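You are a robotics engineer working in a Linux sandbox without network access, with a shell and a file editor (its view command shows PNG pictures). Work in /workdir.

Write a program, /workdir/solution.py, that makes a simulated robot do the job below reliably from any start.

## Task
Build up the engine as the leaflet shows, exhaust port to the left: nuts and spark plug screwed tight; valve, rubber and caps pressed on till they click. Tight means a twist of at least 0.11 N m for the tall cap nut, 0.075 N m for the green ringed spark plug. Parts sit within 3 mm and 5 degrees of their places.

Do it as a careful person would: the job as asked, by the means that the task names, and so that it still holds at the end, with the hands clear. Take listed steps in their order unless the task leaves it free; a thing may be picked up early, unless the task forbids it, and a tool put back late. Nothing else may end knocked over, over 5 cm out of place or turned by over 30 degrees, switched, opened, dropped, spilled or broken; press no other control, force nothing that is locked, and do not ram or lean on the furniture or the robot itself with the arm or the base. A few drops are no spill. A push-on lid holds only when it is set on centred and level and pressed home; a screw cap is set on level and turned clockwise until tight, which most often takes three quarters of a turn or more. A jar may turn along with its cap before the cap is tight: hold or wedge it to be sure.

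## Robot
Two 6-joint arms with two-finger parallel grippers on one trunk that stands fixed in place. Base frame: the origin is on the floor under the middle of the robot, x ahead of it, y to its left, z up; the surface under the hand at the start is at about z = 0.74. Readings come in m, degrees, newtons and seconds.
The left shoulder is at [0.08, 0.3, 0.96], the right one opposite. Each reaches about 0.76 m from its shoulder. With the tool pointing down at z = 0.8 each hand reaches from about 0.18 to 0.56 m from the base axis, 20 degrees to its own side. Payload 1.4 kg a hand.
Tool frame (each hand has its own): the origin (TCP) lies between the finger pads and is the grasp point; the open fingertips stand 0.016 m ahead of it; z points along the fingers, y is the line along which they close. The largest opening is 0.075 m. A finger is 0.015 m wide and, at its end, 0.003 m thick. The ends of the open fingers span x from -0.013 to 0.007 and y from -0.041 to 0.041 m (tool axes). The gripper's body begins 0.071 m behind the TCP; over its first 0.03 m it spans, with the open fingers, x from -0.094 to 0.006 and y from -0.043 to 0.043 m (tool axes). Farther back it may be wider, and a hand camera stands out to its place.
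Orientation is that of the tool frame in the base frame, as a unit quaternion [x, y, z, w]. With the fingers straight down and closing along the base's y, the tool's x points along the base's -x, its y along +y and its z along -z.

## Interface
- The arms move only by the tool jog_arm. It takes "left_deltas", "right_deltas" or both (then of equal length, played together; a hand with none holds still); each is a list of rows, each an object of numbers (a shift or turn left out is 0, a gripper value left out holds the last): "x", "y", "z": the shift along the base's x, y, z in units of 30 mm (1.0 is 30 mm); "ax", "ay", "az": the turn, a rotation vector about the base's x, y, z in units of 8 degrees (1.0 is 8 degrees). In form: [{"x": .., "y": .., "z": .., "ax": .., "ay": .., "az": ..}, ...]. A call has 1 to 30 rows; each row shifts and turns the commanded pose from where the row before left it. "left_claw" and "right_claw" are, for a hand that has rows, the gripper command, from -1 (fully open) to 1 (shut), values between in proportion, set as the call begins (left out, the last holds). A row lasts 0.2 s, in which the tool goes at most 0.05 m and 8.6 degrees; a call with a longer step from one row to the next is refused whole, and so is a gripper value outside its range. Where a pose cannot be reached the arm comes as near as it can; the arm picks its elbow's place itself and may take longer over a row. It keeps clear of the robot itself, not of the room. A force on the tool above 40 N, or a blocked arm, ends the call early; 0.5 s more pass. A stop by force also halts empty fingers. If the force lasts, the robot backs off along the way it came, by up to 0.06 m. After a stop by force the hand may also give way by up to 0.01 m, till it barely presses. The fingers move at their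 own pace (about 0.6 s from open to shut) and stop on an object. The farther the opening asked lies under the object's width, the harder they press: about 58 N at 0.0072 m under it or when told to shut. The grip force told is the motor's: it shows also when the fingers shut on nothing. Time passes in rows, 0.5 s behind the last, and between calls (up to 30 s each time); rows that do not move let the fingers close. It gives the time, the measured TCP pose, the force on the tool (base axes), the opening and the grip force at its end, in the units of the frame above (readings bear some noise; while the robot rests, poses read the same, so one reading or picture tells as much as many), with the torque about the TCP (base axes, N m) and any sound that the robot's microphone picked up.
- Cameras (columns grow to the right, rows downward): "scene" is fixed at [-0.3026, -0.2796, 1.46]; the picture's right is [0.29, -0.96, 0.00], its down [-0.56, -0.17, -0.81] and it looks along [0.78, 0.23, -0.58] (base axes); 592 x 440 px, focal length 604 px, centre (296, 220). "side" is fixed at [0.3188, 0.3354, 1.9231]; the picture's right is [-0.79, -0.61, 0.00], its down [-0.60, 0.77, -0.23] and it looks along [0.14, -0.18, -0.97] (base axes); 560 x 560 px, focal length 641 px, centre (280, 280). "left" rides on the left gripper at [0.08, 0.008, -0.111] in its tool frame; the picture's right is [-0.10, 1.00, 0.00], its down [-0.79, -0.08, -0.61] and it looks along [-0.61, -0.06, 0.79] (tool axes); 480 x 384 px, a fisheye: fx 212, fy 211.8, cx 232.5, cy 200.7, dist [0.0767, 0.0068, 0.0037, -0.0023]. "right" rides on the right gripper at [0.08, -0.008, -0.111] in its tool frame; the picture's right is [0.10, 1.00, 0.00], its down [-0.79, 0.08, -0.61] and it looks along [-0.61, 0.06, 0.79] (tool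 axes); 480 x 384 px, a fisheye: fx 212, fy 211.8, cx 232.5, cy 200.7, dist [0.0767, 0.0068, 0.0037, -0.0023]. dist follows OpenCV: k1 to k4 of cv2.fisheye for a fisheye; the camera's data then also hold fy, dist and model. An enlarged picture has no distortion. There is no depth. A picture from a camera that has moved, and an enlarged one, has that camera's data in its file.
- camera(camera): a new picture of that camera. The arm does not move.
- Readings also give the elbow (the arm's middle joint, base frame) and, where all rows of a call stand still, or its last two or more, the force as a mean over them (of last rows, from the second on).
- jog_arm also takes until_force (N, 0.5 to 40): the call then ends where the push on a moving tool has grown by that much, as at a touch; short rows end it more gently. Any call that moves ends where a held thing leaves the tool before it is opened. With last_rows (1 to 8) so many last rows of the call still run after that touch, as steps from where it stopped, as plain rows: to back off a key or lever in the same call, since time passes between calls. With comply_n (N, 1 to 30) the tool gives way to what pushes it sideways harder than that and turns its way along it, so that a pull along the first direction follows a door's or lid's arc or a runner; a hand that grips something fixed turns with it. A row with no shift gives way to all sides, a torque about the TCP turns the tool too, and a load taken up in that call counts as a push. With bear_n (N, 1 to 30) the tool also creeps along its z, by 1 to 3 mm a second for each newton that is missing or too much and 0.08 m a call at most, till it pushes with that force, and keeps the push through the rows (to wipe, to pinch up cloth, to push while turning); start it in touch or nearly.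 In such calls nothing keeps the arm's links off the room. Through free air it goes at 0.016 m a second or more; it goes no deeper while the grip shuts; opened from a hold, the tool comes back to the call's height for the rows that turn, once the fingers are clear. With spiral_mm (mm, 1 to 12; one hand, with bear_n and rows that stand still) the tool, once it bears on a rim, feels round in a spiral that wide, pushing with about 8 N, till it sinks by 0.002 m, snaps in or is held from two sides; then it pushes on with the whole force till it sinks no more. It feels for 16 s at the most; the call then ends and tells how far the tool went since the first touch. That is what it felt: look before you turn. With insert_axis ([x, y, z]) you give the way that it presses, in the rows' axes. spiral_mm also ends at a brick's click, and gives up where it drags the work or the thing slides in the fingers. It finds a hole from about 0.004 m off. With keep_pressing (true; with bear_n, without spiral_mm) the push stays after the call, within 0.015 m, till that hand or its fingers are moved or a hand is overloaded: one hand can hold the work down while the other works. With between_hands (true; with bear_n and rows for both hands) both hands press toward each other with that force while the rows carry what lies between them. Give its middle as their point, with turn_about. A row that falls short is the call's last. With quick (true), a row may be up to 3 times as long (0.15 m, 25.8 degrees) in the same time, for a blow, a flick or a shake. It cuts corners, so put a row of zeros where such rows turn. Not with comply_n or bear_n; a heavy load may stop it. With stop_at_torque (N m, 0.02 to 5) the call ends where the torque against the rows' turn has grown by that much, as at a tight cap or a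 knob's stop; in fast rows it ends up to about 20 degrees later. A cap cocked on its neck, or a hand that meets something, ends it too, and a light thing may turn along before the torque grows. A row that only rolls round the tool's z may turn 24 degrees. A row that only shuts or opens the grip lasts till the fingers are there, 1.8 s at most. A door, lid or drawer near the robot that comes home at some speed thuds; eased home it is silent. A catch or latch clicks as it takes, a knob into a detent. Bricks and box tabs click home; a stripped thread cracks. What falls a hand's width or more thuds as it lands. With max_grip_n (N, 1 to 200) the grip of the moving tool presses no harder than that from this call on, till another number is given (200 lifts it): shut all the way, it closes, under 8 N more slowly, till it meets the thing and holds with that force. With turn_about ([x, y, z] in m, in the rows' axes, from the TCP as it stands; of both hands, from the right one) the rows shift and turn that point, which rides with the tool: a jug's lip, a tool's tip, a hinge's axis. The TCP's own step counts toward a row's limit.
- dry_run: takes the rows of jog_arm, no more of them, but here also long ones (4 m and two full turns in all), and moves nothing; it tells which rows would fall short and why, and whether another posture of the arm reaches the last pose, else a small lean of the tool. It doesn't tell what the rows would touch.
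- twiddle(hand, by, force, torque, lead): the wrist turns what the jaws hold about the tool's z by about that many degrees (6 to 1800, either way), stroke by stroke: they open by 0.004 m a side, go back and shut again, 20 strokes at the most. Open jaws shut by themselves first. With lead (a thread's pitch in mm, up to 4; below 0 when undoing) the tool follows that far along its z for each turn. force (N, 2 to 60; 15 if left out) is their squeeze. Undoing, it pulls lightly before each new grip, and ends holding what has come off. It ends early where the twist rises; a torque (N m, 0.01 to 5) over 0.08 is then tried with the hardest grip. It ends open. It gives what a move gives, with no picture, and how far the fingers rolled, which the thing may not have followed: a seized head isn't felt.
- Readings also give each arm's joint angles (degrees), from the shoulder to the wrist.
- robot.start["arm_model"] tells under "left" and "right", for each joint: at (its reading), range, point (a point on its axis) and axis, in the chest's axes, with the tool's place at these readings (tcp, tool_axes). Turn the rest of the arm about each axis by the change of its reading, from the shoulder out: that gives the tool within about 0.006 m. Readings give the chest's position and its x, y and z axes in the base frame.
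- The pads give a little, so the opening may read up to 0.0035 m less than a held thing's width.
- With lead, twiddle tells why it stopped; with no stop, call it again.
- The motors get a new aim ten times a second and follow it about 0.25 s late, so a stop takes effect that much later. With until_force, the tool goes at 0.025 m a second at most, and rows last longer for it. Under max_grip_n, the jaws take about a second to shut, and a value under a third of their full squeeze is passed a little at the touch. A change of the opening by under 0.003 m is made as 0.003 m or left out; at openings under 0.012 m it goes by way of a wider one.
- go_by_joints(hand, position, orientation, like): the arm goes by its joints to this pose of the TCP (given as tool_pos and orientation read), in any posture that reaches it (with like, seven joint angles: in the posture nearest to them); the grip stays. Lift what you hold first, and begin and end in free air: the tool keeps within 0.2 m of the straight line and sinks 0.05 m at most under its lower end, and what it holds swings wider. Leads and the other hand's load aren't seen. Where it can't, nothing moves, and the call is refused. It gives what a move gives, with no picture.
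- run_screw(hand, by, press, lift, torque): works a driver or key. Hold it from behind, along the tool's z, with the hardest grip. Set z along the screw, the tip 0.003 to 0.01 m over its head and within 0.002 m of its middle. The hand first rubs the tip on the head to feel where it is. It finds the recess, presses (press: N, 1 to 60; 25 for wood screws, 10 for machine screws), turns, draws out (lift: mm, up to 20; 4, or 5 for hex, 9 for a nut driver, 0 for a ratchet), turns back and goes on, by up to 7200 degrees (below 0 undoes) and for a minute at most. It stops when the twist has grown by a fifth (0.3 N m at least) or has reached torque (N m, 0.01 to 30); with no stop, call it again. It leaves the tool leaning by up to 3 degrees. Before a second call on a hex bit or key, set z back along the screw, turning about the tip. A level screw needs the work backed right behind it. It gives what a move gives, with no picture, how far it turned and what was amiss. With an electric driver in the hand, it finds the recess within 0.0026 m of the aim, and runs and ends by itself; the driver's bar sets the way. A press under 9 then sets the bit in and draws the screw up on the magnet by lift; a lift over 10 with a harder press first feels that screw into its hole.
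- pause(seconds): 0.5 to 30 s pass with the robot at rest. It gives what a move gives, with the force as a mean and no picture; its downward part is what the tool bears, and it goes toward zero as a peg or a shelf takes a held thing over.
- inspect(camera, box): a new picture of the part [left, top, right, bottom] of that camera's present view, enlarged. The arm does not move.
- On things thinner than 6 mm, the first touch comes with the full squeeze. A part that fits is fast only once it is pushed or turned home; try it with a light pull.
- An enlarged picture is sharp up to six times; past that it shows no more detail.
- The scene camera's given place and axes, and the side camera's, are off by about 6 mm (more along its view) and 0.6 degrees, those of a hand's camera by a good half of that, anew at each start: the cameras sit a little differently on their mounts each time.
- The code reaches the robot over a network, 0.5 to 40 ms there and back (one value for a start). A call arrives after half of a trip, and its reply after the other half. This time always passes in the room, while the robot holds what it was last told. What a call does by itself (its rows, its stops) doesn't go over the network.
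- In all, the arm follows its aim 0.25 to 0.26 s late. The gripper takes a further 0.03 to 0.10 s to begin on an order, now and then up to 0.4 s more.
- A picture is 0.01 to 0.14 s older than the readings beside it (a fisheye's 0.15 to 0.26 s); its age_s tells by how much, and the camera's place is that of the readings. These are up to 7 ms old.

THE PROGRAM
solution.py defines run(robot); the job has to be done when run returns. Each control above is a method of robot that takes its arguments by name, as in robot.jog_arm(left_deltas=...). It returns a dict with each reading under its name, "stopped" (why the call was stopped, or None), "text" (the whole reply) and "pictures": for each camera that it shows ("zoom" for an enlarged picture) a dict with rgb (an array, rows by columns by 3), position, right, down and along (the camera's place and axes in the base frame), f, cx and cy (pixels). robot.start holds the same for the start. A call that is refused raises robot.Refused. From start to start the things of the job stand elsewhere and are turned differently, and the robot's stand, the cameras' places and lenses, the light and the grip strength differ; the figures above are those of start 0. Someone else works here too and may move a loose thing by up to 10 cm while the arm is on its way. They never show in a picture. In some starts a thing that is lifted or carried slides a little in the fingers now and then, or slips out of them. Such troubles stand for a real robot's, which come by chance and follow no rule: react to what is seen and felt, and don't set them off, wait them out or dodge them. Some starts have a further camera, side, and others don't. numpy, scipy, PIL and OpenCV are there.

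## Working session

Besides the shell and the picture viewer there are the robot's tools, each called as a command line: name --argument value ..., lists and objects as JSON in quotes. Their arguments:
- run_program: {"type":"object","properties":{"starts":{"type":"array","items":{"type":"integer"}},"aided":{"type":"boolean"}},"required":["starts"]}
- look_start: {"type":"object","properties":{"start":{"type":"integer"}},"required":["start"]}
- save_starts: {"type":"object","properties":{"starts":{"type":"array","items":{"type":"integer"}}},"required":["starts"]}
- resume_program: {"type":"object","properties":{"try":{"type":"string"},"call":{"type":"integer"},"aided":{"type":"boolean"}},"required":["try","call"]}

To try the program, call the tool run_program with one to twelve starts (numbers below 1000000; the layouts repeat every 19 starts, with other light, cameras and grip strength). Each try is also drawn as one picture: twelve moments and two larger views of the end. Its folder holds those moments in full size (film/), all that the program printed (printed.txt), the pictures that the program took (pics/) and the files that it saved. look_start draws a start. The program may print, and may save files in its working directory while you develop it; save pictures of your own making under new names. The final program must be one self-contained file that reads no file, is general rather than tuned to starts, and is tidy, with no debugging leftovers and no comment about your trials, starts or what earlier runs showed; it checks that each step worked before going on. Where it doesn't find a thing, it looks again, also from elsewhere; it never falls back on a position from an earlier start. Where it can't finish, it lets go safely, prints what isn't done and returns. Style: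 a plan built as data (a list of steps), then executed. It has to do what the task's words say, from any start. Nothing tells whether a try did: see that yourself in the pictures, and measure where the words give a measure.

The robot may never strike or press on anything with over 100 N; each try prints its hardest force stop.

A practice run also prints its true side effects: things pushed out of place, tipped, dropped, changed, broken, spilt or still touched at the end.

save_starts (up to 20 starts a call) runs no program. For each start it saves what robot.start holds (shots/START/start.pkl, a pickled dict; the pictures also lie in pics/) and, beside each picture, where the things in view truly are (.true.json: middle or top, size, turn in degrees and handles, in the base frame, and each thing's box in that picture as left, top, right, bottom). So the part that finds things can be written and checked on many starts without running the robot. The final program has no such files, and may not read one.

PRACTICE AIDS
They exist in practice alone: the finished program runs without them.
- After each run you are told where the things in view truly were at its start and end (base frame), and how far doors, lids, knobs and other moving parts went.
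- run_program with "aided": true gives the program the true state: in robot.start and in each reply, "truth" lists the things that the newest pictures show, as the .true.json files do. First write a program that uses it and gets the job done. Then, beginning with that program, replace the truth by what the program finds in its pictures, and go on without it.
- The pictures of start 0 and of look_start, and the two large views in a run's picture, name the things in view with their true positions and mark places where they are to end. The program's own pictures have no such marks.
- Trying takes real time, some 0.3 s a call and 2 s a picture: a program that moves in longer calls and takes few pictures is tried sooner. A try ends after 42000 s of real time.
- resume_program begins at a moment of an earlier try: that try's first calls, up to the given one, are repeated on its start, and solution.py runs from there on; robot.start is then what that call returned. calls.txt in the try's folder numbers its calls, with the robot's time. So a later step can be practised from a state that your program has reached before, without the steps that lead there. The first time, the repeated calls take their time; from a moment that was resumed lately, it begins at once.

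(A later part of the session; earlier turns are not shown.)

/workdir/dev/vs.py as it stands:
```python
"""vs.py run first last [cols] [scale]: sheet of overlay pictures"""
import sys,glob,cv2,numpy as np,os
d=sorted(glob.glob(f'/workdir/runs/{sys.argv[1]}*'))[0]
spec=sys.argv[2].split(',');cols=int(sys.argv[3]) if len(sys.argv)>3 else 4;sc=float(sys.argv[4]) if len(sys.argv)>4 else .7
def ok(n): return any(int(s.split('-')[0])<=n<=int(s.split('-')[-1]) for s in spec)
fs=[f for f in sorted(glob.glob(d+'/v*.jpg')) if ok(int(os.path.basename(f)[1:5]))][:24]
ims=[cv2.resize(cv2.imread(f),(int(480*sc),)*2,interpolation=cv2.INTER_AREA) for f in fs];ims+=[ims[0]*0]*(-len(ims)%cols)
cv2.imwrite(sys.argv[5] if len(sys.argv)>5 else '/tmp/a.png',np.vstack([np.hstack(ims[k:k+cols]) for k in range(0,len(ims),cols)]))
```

```bash
cd /workdir/runs; for s in 16 8 0; do echo "=== $s"; grep -v "step\|settle" 065_start$s/log.txt | cut -c1-260 | head -90; done
```

```text
=== 16
CK call 52 t 54 cpu 5 bearings
CK call 132 t 120 cpu 42 surveyed
found [('block', [330.0, 10.0, 14.0], 0, 1.14), ('board', [11.0, -155.0, 7.0], 0, 1.05), ('base gasket', [-206.0, -160.0, 15.0], 0, 1.1), ('head gasket', [-326.0, -144.0, 15.0], 1, 1.13), ('rack', [-265.0, -152.0, 7.0], 0, 0.93), ('barrel', [-182.0, 3.0, 37.0]
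138 look at oil cap [(array([ 0.9 ,  0.09,  0.09, -0.31,  0.12, -0.02]), 1.15)]
138 plan oil cap 0.68 [('right', 'hold 22 lean 0', 'skew 0', 40, [0.14, -0.01, 0.08], 1.0)]
141 level [-1.31  0.5   0.79  0.29 -0.04 -0.04]
142 examine oil cap 0.97 [-0.87 -0.11 -0.17  0.56 -0.13  6.01]
144 examine oil cap 0.97 [ 1.71  0.51 -0.24  0.11 -0.22  6.  ]
146 examine oil cap 0.97 [-0.7  -0.23 -0.52 -0.01  0.03  0.05]
152 grip 24.60 of 26.00 32.50 [-1.23 -0.45 -1.17 -0.73  0.19 -1.27]
154 load oil cap 0.92 [-0.7  -0.22 -1.34  0.45 -0.06  0.04] opening 24.60
156 load oil cap 0.94 [ 0.3  -0.02 -0.4  -0.03  0.1  -0.04] opening 24.60
157 watched True
158 orient left [ 2.06  0.13 -1.42  0.07  0.34  0.21]
159 orient right [-0.78 -0.27 -0.55  0.17  0.25  0.1 ]
160 load oil cap 0.93 [-0.06  0.    0.08  0.   -0.03 -0.02] opening 24.60
163 line up [0.92 0.18 0.4  0.7  0.   0.  ] [ 1.8   1.37 -5.15] part [ 0.3  -0.07 -0.15  0.05  0.3   0.01] sd [0.13 0.24 0.33]
163 off [ 1.99 -2.4 ] height 3.74 [-0.15 -0.73  0.01]
166 line up [0.92 0.23 0.45 0.75 0.   0.  ] [ 2.72  1.33 -2.3 ] part [-0.43  0.07  0.41  0.03 -0.2   0.  ] sd [0.13 0.23 0.32]
166 off [-4.3  -0.86] height 1.48 [-0.67  0.05  0.  ]
169 line up [0.93 0.25 0.48 0.76 0.   0.  ] [ 0.11  0.32 -1.2 ] part [ 0.14 -0.05 -0.07 -0.01  0.12  0.01] sd [0.13 0.24 0.33]
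169 off [0.79 0.15] height 3.97 [-0.64 -0.51  0.01]
172 line up [0.93 0.28 0.47 0.76 0.   0.  ] [ 0.23  0.   -0.07] part [ 0.07  0.03 -0.2  -0.04 -0.1   0.  ] sd [0.13 0.24 0.33]
172 off [0.74 0.23] height 3.90 [-0.7  -0.5   0.01]
175 line up [0.93 0.25 0.48 0.75 0.   0.  ] [-0.14  0.08 -0.2 ] part [ 0.15 -0.01 -0.09  0.03  0.17  0.01] sd [0.13 0.23 0.32]
175 off [0.86 0.19] height 3.98 [-0.54 -0.61  0.01]
178 line up [0.94 0.26 0.45 0.75 0.   0.  ] [ 0.8  -0.78  0.53] part [-0.1  -0.    0.01 -0.07 -0.26  0.01] sd [0.13 0.24 0.33]
178 off [0.49 0.11] height 4.58 [-0.67 -0.69  0.01]
179   sink 10.58 short 0.22
181 line up [0.94 0.37 0.49 0.7  0.   0.  ] [ 0.03 -0.69  1.25] part [ 0.13 -0.   -0.26 -0.02 -0.07  0.02] sd [0.14 0.26 0.34]
181 lowered [-1.97 -0.48 -4.1   0.68  1.54 -0.  ]
184 press 12 0 [-2.1  -2.21  2.37  0.07  0.43  2.75] t: 199.1
185 press 20 0 [-1.9  -2.15  2.5   0.09  0.41  2.74] t: 200.8
186 press 28 0 [-2.08 -2.21  2.41  0.07  0.44  2.75] t: 202.9
187 press 36 0 [-2.13 -2.17  2.33  0.07  0.45  2.75] t: 205.0
CK call 190 t 210 cpu 45 placed oil cap
191 orient right [-3.06 -0.96  3.82  0.02 -0.43 -0.09]
192 locate oil cap [0.91 0.29 0.21 0.15] [-4.33 -2.57  4.57  0.92  0.38  0.  ]
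192 standing 4.72 False
196 orient right [ 1.61 -0.23  0.66  0.13  1.11  0.75]
198 orient right [ 0.4   0.21 -0.76  0.52  0.08  0.3 ]
203   sink 7.00 short 5.66
204   sink 7.00 short 5.02
205 thumb 25 t: 230.1
207 orient right [ 1.21 -0.52 -3.29  0.75 -0.04  0.02]
208 locate oil cap [0.91 0.32 0.12 0.13] [-2.21 -2.48  2.44  1.88  1.18  0.  ]
208 standing 2.78 False
211 orient right [-0.26 -0.48  0.52  0.26 -0.23 -0.2 ]
213 orient right [-2.35 -0.28  2.54 -0.87 -0.43 -0.33]
218   sink 7.00 short 6.45
219   sink 7.00 short 5.95
220 thumb 35 t: 247.0
222 orient right [-1.42  1.16  1.9  -1.07 -0.35 -0.52]
223 locate oil cap [0.41 0.34 0.25 0.2 ] [-1.41  1.32  1.69  9.79 -2.27  0.3 ]
225 orient right [ 2.09 -1.16 -1.48  0.38 -0.11 -0.06]
226 locate oil cap [0.25 0.13 0.17 0.16] [ 0.58 -1.6   0.63  1.2  -0.09  0.02]
228 orient right [-0.05  1.1  -1.49  0.28 -0.08 -0.25]
229 locate oil cap [0.24 0.9  0.89 0.32] [-1.78  0.55  6.72  0.15  0.01 -0.13]
229 standing 6.74 False
232 orient right [ 0.38 -0.11  0.55  0.19  0.23 -0.22]
234 orient right [-0.35 -0.29  0.13 -0.19  0.16  0.32]
237   sink 7.00 short 6.15
238   sink 7.00 short 5.74
239 thumb 45 t: 269.7 / stops so far: 1, the hardest at 40 N / stopped in row 5 (right hand): the force on the tool passed its limit at 40 N (the reading
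241 orient right [-0.33  2.16 -1.66  0.24 -0.08  0.16]
242 locate oil cap [0.3  0.11 0.1  0.14] [-0.75 -0.05  3.46  2.19 -5.04  0.05]
245 orient right [ 1.8  -0.96 -1.27  0.37 -0.12 -0.12]
246 locate oil cap [0.38 0.27 0.29 0.22] [ 0.75 -1.61 -0.16 -1.87 -1.21  0.01]
248 orient right [-1.55 -0.38 -0.39  0.09  0.09 -0.13]
249 locate oil cap [0.28 0.24 0.3  0.33] [ -0.16  -1.83   7.73 -10.05   0.16   0.09]
oil cap: the oil cap is not at its seat
CK call 249 t 279 cpu 47 trouble
258 look at oil cap []
293 look at oil cap []
343 look at oil cap []
374 look at oil cap []
oil cap: no oil cap is to be found
CK call 374 t 424 cpu 57 trouble
415 look at oil cap []
469 look at oil cap []
oil cap: the right arm was stopped: out of reach
CK call 470 t 541 cpu 64 trouble
END 0
=== 8
CK call 45 t 50 cpu 4 bearings
CK call 126 t 114 cpu 39 surveyed
found [('block', [332.0, 8.0, 14.0], 0, 1.18), ('board', [11.0, -155.0, 8.0], 0, 1.07), ('base gasket', [-195.0, -137.0, 15.0], 0, 1.11), ('head gasket', [-316.0, -137.0, 15.0], 0, 1.14), ('rack', [-255.0, -139.0, 7.0], 0, 0.97), ('barrel', [-232.0, -11.0, 37.
132 look at oil cap []
163 look at oil cap []
237 look at oil cap []
294 look at oil cap []
oil cap: no oil cap is to be found
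CK call 294 t 360 cpu 52 trouble
355 look at oil cap []
418 look at oil cap []
oil cap: no oil cap is to be found
CK call 418 t 510 cpu 60 trouble
486 look at oil cap [(array([-0.09,  0.35, -0.01, -0.41, -0.26, -3.05]), 0.97)]
492 look at oil cap [(array([ 0.12, -0.  ,  0.  ,  0.1 , -0.23, -0.03]), 0.95)]
492 plan oil cap 1.91 [('right', 'hold 23 lean 8', 'skew 0', 40, [0.14, -0.01, 0.08], 1.0)]
495 level [-1.3   0.9   0.87 -0.03 -0.17 -0.04]
496 examine oil cap 0.00 [-0.  0. -0.  0. -0. -0.]
oil cap: the oil cap is not where it was
CK call 496 t 590 cpu 66 trouble
END 0
=== 0
CK call 46 t 50 cpu 4 bearings
CK call 100 t 95 cpu 36 surveyed
found [('block', [331.0, 10.0, 14.0], 0, 1.15), ('board', [11.0, -155.0, 7.0], 0, 1.02), ('base gasket', [-236.0, -165.0, 15.0], 0, 1.11), ('head gasket', [-355.0, -166.0, 15.0], 0, 1.14), ('rack', [-295.0, -165.0, 7.0], 0, 0.99), ('barrel', [-260.0, -4.0, 37.
107 look at oil cap [(array([-0.26, -0.17,  0.15,  0.12,  0.11, -5.23]), 1.2)]
107 plan oil cap 0.71 [('right', 'hold 22 lean -0', 'skew 0', 40, [0.14, -0.01, 0.08], 1.0)]
110 level [ 0.57  0.93 -0.12  0.14 -0.1   0.03]
111 examine oil cap 0.98 [ 0.01  0.8  -0.26  0.01  0.15  6.77]
113 examine oil cap 0.99 [ 0.93  0.15  0.72  0.05 -0.23 -2.64]
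115 examine oil cap 0.94 [ 0.05 -0.08  0.21 -0.05 -0.07  8.44]
118 grip 24.60 of 26.00 34.60 [-0.96  0.66  0.51  0.02  0.06 -0.09]
120 load oil cap 0.96 [-0.3  -0.09  0.29  0.11  0.1   0.02] opening 24.60
122 load oil cap 0.96 [ 0.05  0.01 -0.04  0.01  0.05  0.02] opening 24.60
123 watched True
124 orient left [-0.96  1.65 -1.49  0.05  0.03  0.01]
125 orient right [ 1.39  0.89 -0.22  0.2   0.2   0.18]
126 load oil cap 0.95 [ 0.01  0.01 -0.01 -0.02  0.    0.02] opening 24.60
129 line up [0.96 0.84 0.62 0.58 0.   0.  ] [-0.27 -0.38 -0.81] part [ 0.63 -0.16 -0.75  0.29  0.1   0.  ] sd [0.22 0.11 0.29]
129 off [5.18 1.68] height 8.24 [ 0.85 -1.53  0.01]
132 line up [0.96 0.83 0.62 0.56 0.   0.  ] [ 0.14 -0.04 -0.02] part [-0.08  0.04  0.02  0.03  0.01  0.  ] sd [0.22 0.11 0.29]
132 off [3.67 1.11] height 7.91 [ 0.69 -1.2   0.01]
135 line up [0.97 0.83 0.63 0.61 0.   0.  ] [-0.2  -0.38 -0.02] part [-0.16  0.07  0.13 -0.15 -0.12 -0.01] sd [0.17 0.11 0.23]
135 off [-0.8  -0.74] height 7.82 [ 0.28 -0.75  0.01]
138 line up [0.97 0.84 0.62 0.6  0.   0.  ] [-0.2  -0.03  0.23] part [-0.17 -0.01  0.26  0.02  0.01  0.  ] sd [0.18 0.11 0.23]
138 off [-0.76 -0.46] height 7.63 [ 0.26 -0.84  0.01]
141 line up [0.96 0.83 0.64 0.58 0.   0.  ] [-0.02 -0.08 -0.32] part [ 0.06  0.01 -0.12 -0.02 -0.03 -0.  ] sd [0.19 0.11 0.25]
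141 off [ 0.37 -0.06] height 6.47 [ 0.12 -0.92  0.01]
142   sink 12.47 short 3.56
143   sink 12.47 short 3.35
145 line up [0.97 0.92 0.69 0.54 0.   0.  ] [ 0.15 -0.01  0.26] part [ 0.11 -0.08 -0.3   0.22 -0.16 -0.  ] sd [0.21 0.12 0.27]
145 lowered [-0.37 -0.21 -2.21 -0.49  0.76  0.  ]
148 press 12 0 [ 0.27 -0.85  1.55 -0.01 -0.01  1.16] t: 173.3
149 press 20 0 [ 0.36 -0.77  1.53  0.   -0.05  1.17] t: 175.0
150 press 28 0 [ 0.3  -0.79  1.52  0.01 -0.06  1.17] t: 176.7
151 press 36 1 [ 0.32 -0.71  0.67  0.01 -0.05  1.18] t: 178.8 / heard: snap
CK call 154 t 184 cpu 38 placed oil cap
155 orient right [-0.11  0.34 -0.1  -0.1   0.   -0.12]
156 locate oil cap [0.9  0.91 0.37 0.38] [-0.39 -0.44  0.79  0.    0.28 -0.31]
156 standing 0.84 True
CK call 156 t 184 cpu 39 done 1 oil cap
163 look at valve [(array([ 0.93,  0.04,  0.43, -0.23, -0.23, -0.11]), 1.28)]
163 plan valve 0.80 [('right', 'hold 134 lean 24', 'skew 0', 40, [0.09, 0.0, 0.06], 1.0)]
166 level [-1.9   1.53 -0.02 -0.22 -0.2  -0.04]
167 examine valve 0.93 [-0.34  0.15  0.82 -0.25 -0.1   0.05]
169 examine valve 0.90 [-0.46  0.36  0.26  0.07  0.09  0.08]
171 examine valve 0.87 [ 0.43  0.12  0.84  0.17 -0.31 -0.23]
174 grip 24.90 of 26.00 36.00 [-0.58  0.02 -0.81  0.04  0.21  0.3 ]
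176 load valve 0.92 [ 0.07 -0.12 -0.59  0.02  0.31 -0.29] opening 24.90
178 load valve 0.94 [-0.2  -0.02  0.38  0.03  0.01  0.  ] opening 24.90
179 watched True
180 orient left [-0.94  2.59 -1.99 -0.05  0.12 -0.04]
181 orient right [-0.16  0.12  0.17 -0.01 -0.09  0.03]
182 load valve 0.92 [-0.07  0.02  0.1   0.    0.01 -0.01] opening 24.90
185 line up [0.89 0.87 0.92 0.85 0.   0.  ] [ 0.6   0.34 -0.36] part [-0.52  0.    0.75  0.   -0.14  0.02] sd [0.15 0.09 0.12]
185 off [3.53 0.71] height 6.08 [ 0.47 -1.19 -0.18]
188 line up [0.9  0.89 0.93 0.85 0.   0.  ] [-0.3  -0.34 -0.1 ] part [-0.1  -0.01  0.14  0.05 -0.04  0.02] sd [0.15 0.09 0.12]
188 off [-0.38  0.35] height 2.90 [ 0.41 -0.99  0.08]
189   sink 14.90 short 0.23
191 line up [0.87 0.86 0.9  0.82 0.   0.  ] [ 0.52  0.36 -0.19] part [ 0.21 -0.   -0.23 -0.04  0.12 -0.05] sd [0.18 0.11 0.12]
191 lowered [ -2.6   -1.82 -11.57  -1.15   2.41  -0.04]
193 orient right [ 0.2  -0.92 -0.44 -0.37  0.07  0.17]
194 load valve 0.90 [ 0.28  0.03 -0.48 -0.02  0.05  0.01] opening 24.90
197 line up [0.9  0.87 0.93 0.84 0.   0.  ] [-0.8   1.11  0.08] part [-0.59  0.05  0.66 -0.02 -0.3  -0.01] sd [0.15 0.09 0.12]
197 off [3.34 2.23] height 4.88 [ 0.37 -1.    0.06]
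200 line up [0.9  0.9  0.94 0.8  0.   0.  ] [0.47 0.32 0.3 ] part [ 0.33 -0.06 -0.31  0.07  0.2   0.02] sd [0.15 0.09 0.12]
200 off [1.13 0.7 ] height 1.94 [ 0.18 -0.79  0.37]
203 line up [0.9  0.94 0.92 0.86 0.   0.  ] [-0.07  0.34 -0.28] part [ 0.08  0.04 -0.17 -0.05  0.01  0.01] sd [0.14 0.08 0.11]
203 off [-2.05 -0.93] height 5.78 [-0.05 -0.6   0.32]
206 line up [0.88 0.88 0.92 0.84 0.   0.  ] [ 0.24 -0.61  0.12] part [ 0.3  -0.06 -0.11 -0.02  0.25 -0.04] sd [0.15 0.09 0.11]
206 off [-0.55 -0.27] height 4.23 [ 0.06 -0.55  0.22]
207   sink 16.23 short -0.53
209 line up [0.86 0.87 0.9  0.81 0.   0.  ] [-0.28  0.58  0.46] part [-0.09 -0.    0.08  0.07 -0.02  0.02] sd [0.18 0.11 0.12]
209 lowered [ -2.68  -1.32 -11.39  -0.88   2.01  -0.37]
211 orient right [-0.24 -0.89 -0.57 -0.18  0.33  0.1 ]
212 load valve 0.89 [-0.27  0.08  0.23 -0.07 -0.16 -0.01] opening 24.90
215 line up [0.9  0.9  0.92 0.84 0.   0.  ] [0.44 0.12 0.02] part [ 0.13  0.   -0.26 -0.03  0.    0.03] sd [0.14 0.08 0.11]
215 off [2.55 1.84] height 7.12 [ 0.52 -1.24 -0.  ]
218 line up [0.88 0.92 0.93 0.84 0.   0.  ] [ 0.4  -0.26  0.23] part [-0.12 -0.    0.09  0.   -0.13 -0.02] sd [0.14 0.08 0.11]
218 off [-0.34  0.27] height 5.43 [ 0.18 -0.84  0.08]
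219   sink 17.43 short -0.36
221 line up [0.87 0.86 0.86 0.82 0.   0.  ] [-0.44  0.28  0.46] part [-0.1  -0.07  0.36  0.05  0.1   0.01] sd [0.18 0.11 0.12]
221 lowered [ -3.28  -1.99 -11.78  -1.12   2.42  -0.16]
valve: the valve does not go on
CK call 222 t 241 cpu 44 trouble
226 load valve 0.92 [ 0.28 -0.01 -0.43  0.    0.02  0.03] opening 24.90
227 level [0. 0. 0. 0. 0. 0.]
229 put down False [-1.02 -1.73  2.22 -0.39  0.07 -0.23]
238 look at valve [(array([ 0.29,  0.04, -0.42,  0.63, -0.72,  0.34]), 1.17)]
238 plan valve 1.06 [('right', 'hold 165 lean 30', 'skew 0', 40, [0.09, 0.0, 0.06], 1.0)]
241 level [0. 0. 0. 0. 0. 0.]
242 examine valve 0.88 [-0.43 -0.32  1.15 -0.24  0.04  0.1 ]
```

```bash
cd /workdir; cat src/h_skills.py
```

```text
# ---------------------------------------------------------------- handling parts

def fingertips(point):
    """Poses of the hand in which the lowest edge of the fingertips is at a point."""
    yaw, lean = (a.ravel() * DEG for a in np.meshgrid(range(0, 360, 15), range(0, 60, 6)))
    R = stance(yaw, lean)
    edge = np.c_[FINGER_EDGE * np.minimum(lean / (15 * DEG), 1), 0 * lean, 16 + 0 * lean] * MM
    return poses_of(point - (R @ edge[..., None])[..., 0], R)


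def steepness(poses):
    return 2 * (1 + poses[:, 2, 2])


class Hands(Survey):
    """Taking parts up and putting them down."""

    def examine(self, arm, part, slack=0.012, doubt=0.005, twists=(0, -6, 6, -12, 12)):
        """Find a resting part again in a close picture. Tells whether it is there."""
        view, start = arm.picture(part.centre(), part.shape.radius + slack), part.T.copy()
        motions = [about(part.centre(), rot(Z * a * DEG)) for a in twists]
        match = refind(view, part, self.covers(arm), part.spun(motions), slack, np.array([doubt, doubt, 0.0015]),
                       (1.5 * DEG, 1.5 * DEG, 8 * DEG), np.eye(3))[0]
        trace('examine', part.name, match, G6(start, part.T))
        show(view, [part], 'examine')
        if match < 0.6:
            part.T = start
        return match >= 0.6

    def examine_load(self, arm):
        """Find how the part sits in the fingers. Tells whether it was made out."""
        part, axes = arm.load, arm.hand.T[:3, :3]
        if arm.has_lost():
            raise Trouble(f"the {part.name} has slipped out of the fingers")
        start, tips, best = part.T.copy(), apply(arm.hand.T, [0, 0, 0.01]), (0.5, part.T.copy())
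        for slack, most, handicap in ((0.006, 12, 0), (0.016, 30, 0.06)):
            view = arm.picture(part.centre(), part.shape.radius + slack + 0.002)
            motions = [about(tips, rot(axes[:, 1] * a * DEG)) for a in sorted(range(-most, most + 1, 6), key=abs)]
            match = refind(view, part, [], part.spun(motions), slack, np.array([0.25, 0.1, 0.25]) * slack,
                           (2 * DEG, 5 * DEG, 3 * DEG), axes)[0]
            trace('load', part.name, match, G6(start, part.T), 'opening', arm.opening * 1000)
            show(view, [part], 'load')
            best = max(best, (match - handicap, part.T), key=lambda result: result[0])
            part.T = start
            if match > 0.72:
                break
        part.T = best[1]
        return best[0] > 0.5

    def get_level(self, arm, point):
        """Learn from a wide picture of the big things round a point how high the hand is."""
        view = arm.picture(point, 0.16)
        bodies = [body for body in self.things(BLOCK, BOARD, RACK) if norm(body.centre() - point) < 0.2]
        free = [arm.hand.doubt(0.002, 0.005)] + [body.doubt((0.003, 0.003, 1e-5), (1e-5, 1e-5, 0.02)) for body in bodies]
        fit([(view, body) for body in bodies + [self.engine]], free, self.covers(arm), reach=6 * MM)
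        trace('level', G6(arm.hand.prior, arm.hand.T))
        arm.learn()

    def grasp(self, move, part, force):
        """Shut the fingers on a part, with a look at it from several heights on the way down."""
        arm, start, way = move.arm, part.T, exit_way(part.T @ move.grasp)

        def tool(height):
            return shifted(part.spun_to(start) @ move.grasp, height * way)

        arm.other.park()
        arm.jaws(move.opening)
        heights = [0.08, HOVER, 0.014]
        path, room = arm.postures(np.array([tool(height) for height in np.linspace(0.08, HOVER, 4)]))
        if room.min() < 2 * DEG or arm.free(path) < 2 * MM:
            del heights[0]
        arm.travel(arm.postures(tool(heights[0]))[0], rest=3)
        self.get_level(arm, part.centre())
        seen = self.examine(arm, part, doubt=0.002)
        for height in heights[1:]:
            if not seen and height < HOVER:
                raise Trouble(f"the {part.name} is not where it was")
            arm.glide(tool(height), step=0.007, rest=3, free=True)
            seen |= self.examine(arm, part, *((0.004, 0.001) if seen else (0.012, 0.002)))
        arm.glide(tool(MM), step=0.005)
        thin = part.shape.high[2] < 3 * MM
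        arm.settle(tool(-0.5 * MM * thin))
        if thin and gap(tool(0), arm.hand.T)[2] > 0.4 * MM:
            arm.sink(arm.hand.T[:3, 3], gap(tool(0), arm.hand.T)[2] + 0.6 * MM)
        arm.jaws(0, force, rows=7)
        trace('grip', arm.opening * 1000, 'of', move.width * 1000, arm.reply[arm.side + '_grasp_force'], G6(tool(0), arm.hand.T))
        if not 0.55 * move.width < arm.opening < move.width + (9 if move.drag else 4) * MM:
            arm.jaws(move.opening, rows=4)
            arm.glide(shifted(arm.hand.T, HOVER * way), step=0.008)
            raise Trouble(f"the fingers have missed the {part.name}")
        return (inv(arm.hand.T) @ tool(0))[1, 3] * Y

    def take(self, move, part):
        """Pick a part up. Tells whether it was made out in the fingers."""
        arm, way = move.arm, exit_way(part.T @ move.grasp)
        centring = self.grasp(move, part, part.kind.grip)
        part.T, part.parent = shifted(move.skew @ inv(arm.hand.T) @ part.T, -centring), arm.hand
        arm.load, arm.gripped = part, arm.opening
        arm.glide(shifted(arm.hand.T, HOVER * way), step=0.008, rest=3)
        arm.retreat()
        return self.examine_load(arm)

    def drag(self, move, part):
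        """Slide a part over the bench to where it can be picked up."""
        arm = move.arm
        self.grasp(move, part, 20)
        self.examine(arm, part, 0.02, twists=range(-36, 37, 6))
        motions = way_nearer(arm, part)
        poses, pull = motions @ arm.hand.T, unit(apply(motions[-1], part.centre()) - part.centre())
        path = arm.divided([arm.q, *arm.postures(poses)[0]], 0.008, 3 * DEG)[1:]
        trace('drag', pull, G6(part.T, motions[-1] @ part.T), len(path))
        arm.follow(path, push=np.outer(np.linspace(1, 0.5, len(path)), arm.leaning(0.7 * part.kind.weight * pull, poses[0, :3, 3])))
        trace('dragged', arm.opening * 1000, G6(poses[-1], arm.hand.T))
        if arm.opening > 0.5 * move.width:
            part.T = motions[-1] @ part.T
        arm.play([arm.q] * 2)
        arm.jaws(move.opening, rows=4)
        arm.glide(shifted(arm.hand.T, HOVER * exit_way(arm.hand.T)), step=0.006)
        arm.retreat()

    def release(self, arm, rise=HOVER, margin=3 * MM):
        arm.load.hand_over(None)
        arm.load = None
        arm.play([arm.q] * 2)
        arm.jaws(min(arm.opening + 2 * margin + 1.5 * MM, MOST_OPEN), rows=4)
        arm.glide(shifted(arm.hand.T, rise * exit_way(arm.hand.T)), step=0.006, rest=3)

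    def put_down(self, arm, planned=None):
        """Set the load on the bench: as planned, if the hold allows it."""
        part = arm.load
        for _ in range(3):
            spin = None if planned is None else Station(arm, part, planned, taking=False).best()
            T, hold = way_down(arm) if spin is None else planned @ spin, part.T
            arm.travel(arm.postures(shifted(T, 0.025 * Z) @ inv(hold))[0], rest=3)
            self.examine_load(arm)
            T = T @ inv(part.spun_to(hold)) @ part.T
            if norm(between(hold, part.spun_to(hold)) * np.repeat([1, 0.04], 3)) < 4 * MM:
                break
        self.get_level(arm, T[:3, 3])
        arm.glide(shifted(T, 4 * MM * Z) @ inv(part.T), step=0.007, rest=0)
        arm.glide(shifted(T, -4 * MM * Z) @ inv(part.T), step=0.002)
        trace('put down', spin is not None, G6(T, part.world()))
        self.release(arm, margin=5 * MM)
        part.T = pose((*part.T[:2, 3], T[2, 3]), T[:3, :3])

    def recover(self):
        """Bring both hands into the open, and empty."""
        for arm in self.arms:
            if arm.load is not None:
                arm.play([arm.q] * 3)
            if arm.has_lost():
                arm.load.hand_over(None)
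                arm.load = None
            if arm.load is None and arm.reply[arm.side + "_grasp_force"] > 4:
                arm.jaws(min(arm.opening + 0.008, MOST_OPEN), rows=4)
            arm.retreat()
        for arm in self.arms:
            if arm.load is not None:
                arm.other.park()
                self.put_down(arm)


# ---------------------------------------------------------------- fitting parts

class Fitter(Hands):
    """Work at the engine."""

    def __init__(self, robot):
        super().__init__(robot)
        self.tips = None

    def marks(self, point):
        """The things on the engine by which a camera finds its place near a point."""
        self.tips = self.tips or Body("tips", stud_tips_shape(), np.eye(4), self.engine)
        return [self.engine, self.tips] + [body for body in self.room.bodies if getattr(body, "fitted", False)
                                           and norm(body.centre() - point) < 0.07 + 1.5 * body.shape.radius]

    def orient(self, arm, point):
        """Learn from a wide picture of the engine where the hand is."""
        view = arm.picture((point + self.place(30, 0, 70)) / 2, 0.11)
        arm.hand.doubt(0.003, 0.01)
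        fit([(view, body) for body in self.marks(point)], [arm.hand], self.covers(arm), reach=6 * MM)
        trace('orient', arm.side, G6(arm.hand.prior, arm.hand.T))
        arm.learn()

    def watch(self, arm, mouth, path):
        """Bring the other arm's camera to where it sees a mouth from the side. Tells whether it got there."""
        part, point = arm.load, mouth[:3, 3]
        hand = Frame(shifted(mouth, 3 * MM * Z) @ inv(part.T))
        bodies = [Body(body.name, body.shape, body.T, hand) for body in arm.cover()]
        bodies += [body for body in self.room.bodies if body is not part]
        ahead = heading(point - apply(hand.T, arm.mount[:3, 3]))
        held = Body(part.name, part.shape, part.T, hand)

        def want(eyes):
            way = point - eyes
            return 4 * np.cos(np.arctan2(way[:, 1], way[:, 0]) - ahead) ** 2

        def sees(eye):
            points = apply(held.world(), part.shape.outline(apply(inv(held.world()), eye))[0])
            points = points[thinned(len(points), 200)]
            points = points[unhidden(eye, points, [held], held)]
            rim = point + level(polygon(4 * MM, 6), 1.5 * MM)
            return unhidden(eye, points, bodies).mean() > 0.35 and unhidden(eye, rim, bodies).mean() > 0.8

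        return arm.other.face(point, (0.19, 0.3), (10, 42), want, sees, path)

    def line_up(self, arm, point, watched):
        """Find in close pictures how the load stands to the engine."""
        part, marks, arms = arm.load, self.marks(point), [arm, arm.other][:1 + watched]
        if arm.has_lost():
            raise Trouble(f"the {part.name} has slipped out of the fingers")
        radius = max(0.04, part.shape.radius + 0.005)
        views = [one.picture((point + part.centre()) / 2, radius) for one in arms]
        free = [arm.hand.doubt(0.0015, 0.005), arm.other.hand.doubt(0.0005, 0.001)]
        free += [part.doubt((0.002, 0.0006, 0.002), (1 * DEG, 3 * DEG, 2 * DEG), arm.hand.T[:3, :3])]
        free += [body.doubt(0.3 * MM, 0.4 * DEG) for body in marks[2:]]
        for view in views:
            view.covers += self.covers(view.arm)
        fit([(view, body) for view in views for body in marks], free, reach=3 * MM)
        fit([(view, part) for view in views], [part], reach=3 * MM)
        results = fit([(view, body) for body in [part] + marks for view in views], free, reach=MM)
        trace('line up', np.array(results[:3 * len(views)]).T[0], G6(arm.hand.prior, arm.hand.T)[:3], 'part', G6(part.prior, part.T), 'sd', np.sqrt(np.diag(part.spread))[:3] * 1000)
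        for view in views: show(view, [part] + marks, 'line up')
        for one in arms:
            one.learn()
        return max(match for match, _ in results[:len(views)])

    def align(self, arm, mouth, play, watched):
        """Bring the load in line with a pose some millimetres under it. Gives its height over that pose."""
        part = arm.load
        lever = float(np.clip(part.shape.radius, 0.018, 0.04))
        for count in range(13):
            if self.line_up(arm, mouth()[:3, 3], watched) < 0.5:
                self.examine_load(arm)
            way, error = arm.sinking(part.world()[:3, 3]), gap(part.world(), part.over(mouth()))
            height = -error[2]
            shoulder = arm.linkage.jacobian(arm.q, part.world()[:3, 3])[:, 1]
            error -= shoulder * error[2] / shoulder[2]
            trace('off', error[:2] * 1000, 'height', height * 1000, error[3:] / DEG)
            if not 2.5 * MM < height < 10 * MM:
                error[:3] += way * (height - 6 * MM) / -way[2]
            error[3:5] *= max(0, 1 - 1.7 * DEG / max(norm(error[3:5]), 1e-9))
            weights = np.diag([1, 1, 1, lever, lever, lever if part.kind.order else 0])
            weights[:3, :3] -= 0.7 * np.outer(way, way)
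            if count == 12 or norm(weights @ error) < play * (1 + count / 16):
                return height
            if norm(weights @ error) > 5 * MM:
                self.bring_to(arm, mouth(), 7 * MM)
            else:
                arm.nudge_by(error, part.world()[:3, 3], weights)

    def bring_to(self, arm, T, height, **options):
        arm.glide(shifted(arm.load.over(T), height * Z) @ inv(arm.load.T), step=0.005, **options)

    def insert(self, arm, mouth, step, watched, free):
        """Bring the load over a pose at which it enters an opening, and lower it into that."""
        part = arm.load
        for _ in range(3):
            self.orient(arm, mouth()[:3, 3])
            if free:
                self.examine_load(arm)
            self.bring_to(arm, mouth(), 7.5 * MM, free=free)
            height = self.align(arm, mouth, step.play * MM, watched)
            arm.sink(part.world()[:3, 3], height + step.depth * MM)
            self.line_up(arm, mouth()[:3, 3], watched)
            error = gap(part.over(mouth()), part.world())
            trace('lowered', error * np.repeat([1000, 1 / DEG], 3))
            if error[2] < -step.enough * MM and norm(error[:2]) < 2.5 * MM:
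                return
            self.bring_to(arm, mouth(), 12 * MM)
        raise Trouble(f"the {part.name} does not go on")

    def locate(self, arm, part, poses):
        """Find which of these poses, roughly, a part on the engine has. Tells whether it has one."""
        point, eyes = apply(poses[0], part.shape.middle), []
        covers = [body for body in self.room.bodies if body is not part]
        points = apply(poses[0], part.shape.edges[thinned(len(part.shape.edges), 60), :3])
        for count in range(3):
            if count and not any(one.other.park() or one.face(
                    point, (0.17 + part.shape.radius, 0.3 + part.shape.radius), (25, 75),
                    lambda ahead: sum(5 * np.exp(-np.sum((ahead - eye) ** 2, 1) / 0.12 ** 2) for eye in eyes),
                    lambda eye: unhidden(eye, points, covers).mean() > 0.3) for one in [arm]):
                arm = arm.other
                continue
            self.orient(arm, point)
            view, results = arm.picture(point, part.shape.radius + 0.015), []
            eyes.append(view.eye())
            for T in poses:
                part.place(T)
                fit([(view, part)], [part.doubt(2 * MM, 4 * DEG)], self.covers(arm), reach=3 * MM)
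                match, edges = fit([(view, part)], [part], self.covers(arm), MM)[0]
                results.append((match * min(edges / 25, 1), part.world()))
            match, T = max(results, key=lambda result: result[0])
            part.place(T if match > 0.62 else poses[0])
            trace('locate', part.name, np.array([m for m, _ in results]), G6(poses[0], T))
            show(view, [part], 'locate', self.covers(arm))
            if match > 0.62:
                return True
        return False

    def touch(self, part, spot, opening, dislike=lambda poses: 0):
        """Set the fingertips of one hand on a spot of a part, given in the part's frame. Gives the arm."""
        point = apply(part.world(), spot)
        poses = fingertips(point + MM * Z)
        rise = max(HOVER, self.place(0, 0, STUD_TOP + 10)[2] - point[2]) if opening == STRADDLE else HOVER
        arm, T = best_touch(self.arms, poses, steepness(poses) + dislike(poses), opening, [part], rise)
        if arm is None:
            raise Trouble(f"no hand reaches the {part.name}")
        arm.other.park()
        arm.jaws(opening, 20, rows=3)
        arm.travel(arm.postures(shifted(T, rise * Z))[0], rest=3)
        self.orient(arm, point)
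        arm.glide(shifted(T, 5 * MM * Z), step=0.008, free=True)
        self.orient(arm, point)
        arm.settle(shifted(T, 4 * MM * Z))
        arm.sink(point, 7 * MM)
        return arm

    def stroke(self, part, seat, thread):
        """The arm and the hand poses of the longest clockwise stroke that can be made on a seated part."""
        options = []
        for arm, lean in itertools.product(self.arms, range(24, 72, 6)):
            hold = pinch((0, 0, thread.height), Y, 0, 3, [lean])[0][0]
            yaws = heading(seat[:3, 3] - arm.linkage.foot) - np.arange(-120, 121, 5) * DEG
            poses = poses_of(seat[:3, 3], turns(2, yaws)) @ hold
            q, room = arm.linkage.readings(poses)
            room = np.minimum(room, arm.linkage.readings(poses_of(poses[:, :3, 3] + 0.012 * Z, poses[:, :3, :3]))[1])
            gaps = np.array([arm.clearance(one[None], thread.opening, [part]) if r > 0 else -1 for one, r in zip(q, room)])
            costs = 2 * np.exp(-np.maximum(room, 0) / (5 * DEG)) + np.exp(-np.maximum(gaps, -MM) / (1.5 * MM))
            costs[(room < 3 * DEG) | (gaps < -MM)] = np.inf
            for steps in (24, 18, 12):
                windows = np.lib.stride_tricks.sliding_window_view(costs, steps + 1).max(1)
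                first = int(windows.argmin())
                if windows[first] < np.inf:
                    options.append((24 / steps + lean / 90 + windows[first], arm, poses[first:first + steps + 1]))
        if not options:
            raise Trouble(f"no hand can turn the {part.name}")
        return min(options, key=lambda option: option[0])[1:]

    def gauge(self, arm, part, seat):
        """How high a part on its thread stands over its seat."""
        self.orient(arm, seat[:3, 3])
        view, start = arm.picture(part.centre(), part.shape.radius + 0.01), part.world()
        part.place(pose((*seat[:2, 3], start[2, 3]), swing(start[:3, 2], Z) @ start[:3, :3]))
        match = refind(view, part, self.covers(arm), part.spun([np.eye(4)]), 0.005, np.array([0.0005, 0.0005, 0.003]),
                       (2 * DEG, 2 * DEG, 10 * DEG), np.eye(3))[0]
        show(view, [part], 'gauge')
        trace('gauge', match, gap(seat, part.world())[:3] * 1000, 'tilt', angle(part.world()[:3, 2], Z) / DEG, 'phase', heading(part.world()[:3, 0]) / DEG % 60)
        if match < 0.55:
            part.place(start)
            raise Trouble(f"the {part.name} is not to be seen on its thread")
        return gap(seat, part.world())[2]

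    def screw(self, part, seat, thread):
        """Turn a part that stands on its thread till the fingers slip on it. Tells whether it is tight."""
        arm, poses = self.stroke(part, seat, thread)
        trace('stroke', arm.side, len(poses), angle(poses[0, :3, 2], -Z) / DEG)
        arm.other.park()
        arm.jaws(thread.opening)
        height = gap(seat, part.world())[2]
        rise = (part.shape.high[2] - thread.height * MM + 0.02) * Z
        arm.travel(arm.postures(shifted(poses[0], height * Z + rise))[0], rest=3)

        def path():
            return arm.postures(poses_of(poses[:, :3, 3] + height * Z, poses[:, :3, :3]))[0]

        def turn_once(**claw):
            twists = []
            for piece, options in ((path()[1:-6], claw), (path()[-6:], {})):
                arm.follow(piece, rest=1, push=arm.leaning(-2 * Z, seat[:3, 3]), **options)
                twists.append(arm.reply[arm.side + "_ft_torque"][2])
                trace('  twist', twists[-1], arm.opening * 1000, arm.reply[arm.side + '_grasp_force'], np.array(arm.reply[arm.side + '_ft_force']))
            arm.follow(path()[-2::-2], wait=4, **arm.claw(thread.opening))
            return np.array(twists)

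        height = self.gauge(arm, part, seat)
        arm.glide(shifted(poses[0], height * Z), step=0.006)
        idle, slips = turn_once(), 0
        for count in range(1, 40 * 24 // len(poses)):
            twist = np.max(turn_once(wait=7, **arm.claw(0, thread.grip)) - idle)
            slips = slips + 1 if twist > thread.twist else 0
            if slips >= 2 or count % 4 == 0:
                height = self.gauge(arm, part, seat)
            if slips >= 2 and height < 1.2 * MM or slips == 8:
                break
        arm.glide(shifted(arm.hand.T, rise), step=0.008)
        return slips >= 2 and height < 2.5 * MM
```

```bash
cd /workdir/dev; python3 vs.py 065_start16 160-230 6 0.55; cd ../runs; for s in 0 3 1; do echo "=== $s"; grep "^CK\|^[a-z ]*: \|lowered\|plan \|grip\|press\|standing" 065_start$s/log.txt | cut -c1-200 | tail -n +3; done
```

```text
=== 0
107 plan oil cap 0.71 [('right', 'hold 22 lean -0', 'skew 0', 40, [0.14, -0.01, 0.08], 1.0)]
118 grip 24.60 of 26.00 34.60 [-0.96  0.66  0.51  0.02  0.06 -0.09]
145 lowered [-0.37 -0.21 -2.21 -0.49  0.76  0.  ]
148 press 12 0 [ 0.27 -0.85  1.55 -0.01 -0.01  1.16] t: 173.3
149 press 20 0 [ 0.36 -0.77  1.53  0.   -0.05  1.17] t: 175.0
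150 press 28 0 [ 0.3  -0.79  1.52  0.01 -0.06  1.17] t: 176.7
151 press 36 1 [ 0.32 -0.71  0.67  0.01 -0.05  1.18] t: 178.8 / heard: snap
CK call 154 t 184 cpu 38 placed oil cap
156 standing 0.84 True
CK call 156 t 184 cpu 39 done 1 oil cap
163 plan valve 0.80 [('right', 'hold 134 lean 24', 'skew 0', 40, [0.09, 0.0, 0.06], 1.0)]
174 grip 24.90 of 26.00 36.00 [-0.58  0.02 -0.81  0.04  0.21  0.3 ]
191 lowered [ -2.6   -1.82 -11.57  -1.15   2.41  -0.04]
209 lowered [ -2.68  -1.32 -11.39  -0.88   2.01  -0.37]
221 lowered [ -3.28  -1.99 -11.78  -1.12   2.42  -0.16]
valve: the valve does not go on
CK call 222 t 241 cpu 44 trouble
238 plan valve 1.06 [('right', 'hold 165 lean 30', 'skew 0', 40, [0.09, 0.0, 0.06], 1.0)]
251 grip 24.90 of 26.00 35.00 [-0.44  0.16  0.18  0.14  0.4   0.17]
277 lowered [ -2.87  -1.27 -11.51  -0.69   2.96  -1.12]
295 lowered [ -3.47  -1.91 -11.94  -1.03   2.82  -0.49]
319 lowered [ -2.87  -1.41 -11.52  -1.29   2.59  -0.67]
valve: the valve does not go on
CK call 320 t 322 cpu 50 trouble
336 plan valve 1.04 [('right', 'hold 166 lean 36', 'skew 0', 40, [0.09, 0.0, 0.06], 1.0)]
346 grip 24.90 of 26.00 34.80 [ 0.59  0.13 -1.16  0.11  0.03  0.18]
372 lowered [ -3.62  -1.91 -10.95  -1.18   3.17  -0.44]
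399 lowered [ -2.6   -1.89 -10.75  -1.43   2.78  -0.08]
417 lowered [ -3.27  -1.67 -11.19  -1.03   2.32  -0.04]
valve: the valve does not go on
CK call 418 t 400 cpu 57 trouble
=== 3
109 plan oil cap 0.55 [('right', 'hold 22 lean -0', 'skew 0', 40, [0.14, -0.01, 0.08], 1.0)]
119 grip 24.70 of 26.00 33.40 [-0.28 -1.13  0.28 -0.28  0.23 -0.26]
139 lowered [-1.03  0.72 -4.01 -0.46  1.33 -0.  ]
142 press 12 0 [-0.87  1.72  1.91  0.17 -0.09  1.01] t: 170.5
143 press 20 0 [-0.8   1.72  1.74  0.19 -0.14  1.  ] t: 172.2
144 press 28 1 [-0.5   1.87  0.95  0.24 -0.23  1.  ] t: 174.0 / heard: snap
CK call 147 t 179 cpu 41 placed oil cap
149 standing -0.08 True
CK call 149 t 179 cpu 42 done 1 oil cap
156 plan valve 0.80 [('right', 'hold 134 lean 24', 'skew 0', 40, [0.09, 0.0, 0.06], 1.0)]
168 grip 25.00 of 26.00 33.70 [-0.46  0.37 -0.46 -0.32 -0.27  0.02]
197 lowered [ -4.06  -2.58 -11.7   -0.88   2.2   -0.55]
215 lowered [ -3.81  -2.57 -12.38  -1.33   2.49  -0.02]
227 lowered [ -3.16  -1.66 -11.12  -0.96   2.04   0.21]
valve: the valve does not go on
CK call 228 t 245 cpu 47 trouble
244 plan valve 1.06 [('right', 'hold 165 lean 30', 'skew 0', 40, [0.09, 0.0, 0.06], 1.0)]
255 grip 25.00 of 26.00 33.80 [ 1.33  0.2   0.36  0.18 -0.39  0.08]
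278 lowered [ -3.21  -1.85 -11.89  -1.25   2.13   0.4 ]
293 lowered [ -3.9   -2.47 -12.49  -1.52   2.54  -0.  ]
311 lowered [ -3.32  -1.89 -11.87  -1.22   1.99   0.04]
valve: the valve does not go on
CK call 312 t 320 cpu 53 trouble
328 plan valve 1.03 [('right', 'hold 166 lean 36', 'skew 0', 40, [0.09, 0.0, 0.06], 1.0)]
340 grip 25.00 of 26.00 33.50 [-0.16 -0.01 -1.11 -0.46  0.66 -0.8 ]
384 lowered [ -3.8   -2.18 -11.29  -1.34   2.98   0.15]
396 lowered [-3.25 -1.64 -9.48 -1.08  2.33  0.29]
411 lowered [ -4.39  -2.78 -12.71  -1.43   3.08  -0.11]
valve: the valve does not go on
CK call 412 t 409 cpu 59 trouble
=== 1
129 plan oil cap 0.56 [('right', 'hold 22 lean 0', 'skew 0', 40, [0.14, -0.01, 0.08], 1.0)]
140 grip 24.40 of 26.00 32.80 [ 0.52 -0.    0.07 -0.22 -0.34  0.02]
163 lowered [-0.54  0.17 -4.59 -0.52  1.7  -0.  ]
165 press 12 0 [-1.31 -0.    1.89 -0.65  2.06 -2.58] t: 188.4
166 press 20 0 [-0.65  0.16  1.71 -0.59  1.82 -2.58] t: 190.1
167 press 28 1 [-0.7   0.15  0.5  -0.57  1.77 -2.58] t: 191.8 / heard: snap
CK call 170 t 196 cpu 41 placed oil cap
172 standing 1.20 True
CK call 172 t 196 cpu 41 done 1 oil cap
179 plan valve 0.92 [('right', 'hold 74 lean 24', 'skew 0', 40, [0.09, -0.0, 0.06], 1.0)]
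190 grip 0.00 of 26.00 23.30 [ 0.23 -0.46 -1.22  0.19 -0.13 -0.05]
valve: the fingers have missed the valve
CK call 192 t 226 cpu 43 trouble
226 plan valve 2.06 [('right', 'hold 134 lean 24', 'skew 0', 40, [0.09, 0.0, 0.06], 1.0)]
240 grip 25.20 of 26.00 33.00 [ 1.98  1.56  0.87  1.18 -0.4   0.56]
260 lowered [-1.3  -0.21 -9.08 -1.    2.11  0.72]
263 press 12 1 [-0.39 -0.39  2.1  -0.2  -0.01  0.15] t: 302.7
264 press 20 1 [-0.02 -0.29  1.76 -0.17 -0.1   0.15] t: 304.8
265 press 28 1 [-0.41  0.73  1.86 -0.17 -0.11  0.34] t: 307.3
266 press 36 1 [-0.17 -0.06  1.51 -0.16 -0.14  0.2 ] t: 310.3
CK call 269 t 316 cpu 50 placed valve
271 standing 2.25 False
285 standing 1.21 False
299 standing 1.23 True
CK call 299 t 352 cpu 51 done 2 valve
305 plan rubber 0.26 [('right', 'hold 16 lean 0', 'skew 0', 51, [0.09, -0.0, 0.1], 1.0)]
316 grip 35.20 of 36.70 25.50 [-0.23  0.01  0.68  0.03  0.07 -0.76]
352 lowered [-0.48  0.74 -0.65 -0.52  1.16 -0.  ]
383 lowered [ 0.85  1.01 -2.05 -0.66  1.19 -0.  ]
396 lowered [-0.97  0.25 -0.39 -0.83  1.25 -0.  ]
rubber: the rubber does not go on
CK call 397 t 428 cpu 58 trouble
413 plan rubber 0.19 [('right', 'hold 17 lean 6', 'skew 0', 51, [0.09, -0.0, 0.1], 1.0)]
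427 grip 34.80 of 36.70 26.10 [-0.98  0.63 -1.55  0.06 -0.12 -0.89]
445 lowered [ 0.23  0.45 -1.56  0.57  1.12 -0.  ]
464 lowered [-0.94  0.7  -1.29  0.49  1.41 -0.  ]
477 lowered [-0.04 -0.2  -1.54  0.07  1.04 -0.  ]
rubber: the rubber does not go on
CK call 478 t 507 cpu 63 trouble
494 plan rubber 0.18 [('right', 'hold 17 lean 6', 'skew 0', 51, [0.09, -0.0, 0.1], 1.0)]
505 grip 35.20 of 36.70 26.20 [-0.23 -0.79 -0.16 -0.02 -0.2   0.02]
541 lowered [-0.34  0.96 -0.19  0.93  1.19 -0.  ]
554 lowered [-0.43  0.52 -0.11  0.2   0.86 -0.  ]
579 lowered [-0.68  0.63 -1.03 -0.11  0.76 -0.  ]
rubber: the rubber does not go on
CK call 580 t 596 cpu 71 trouble
```

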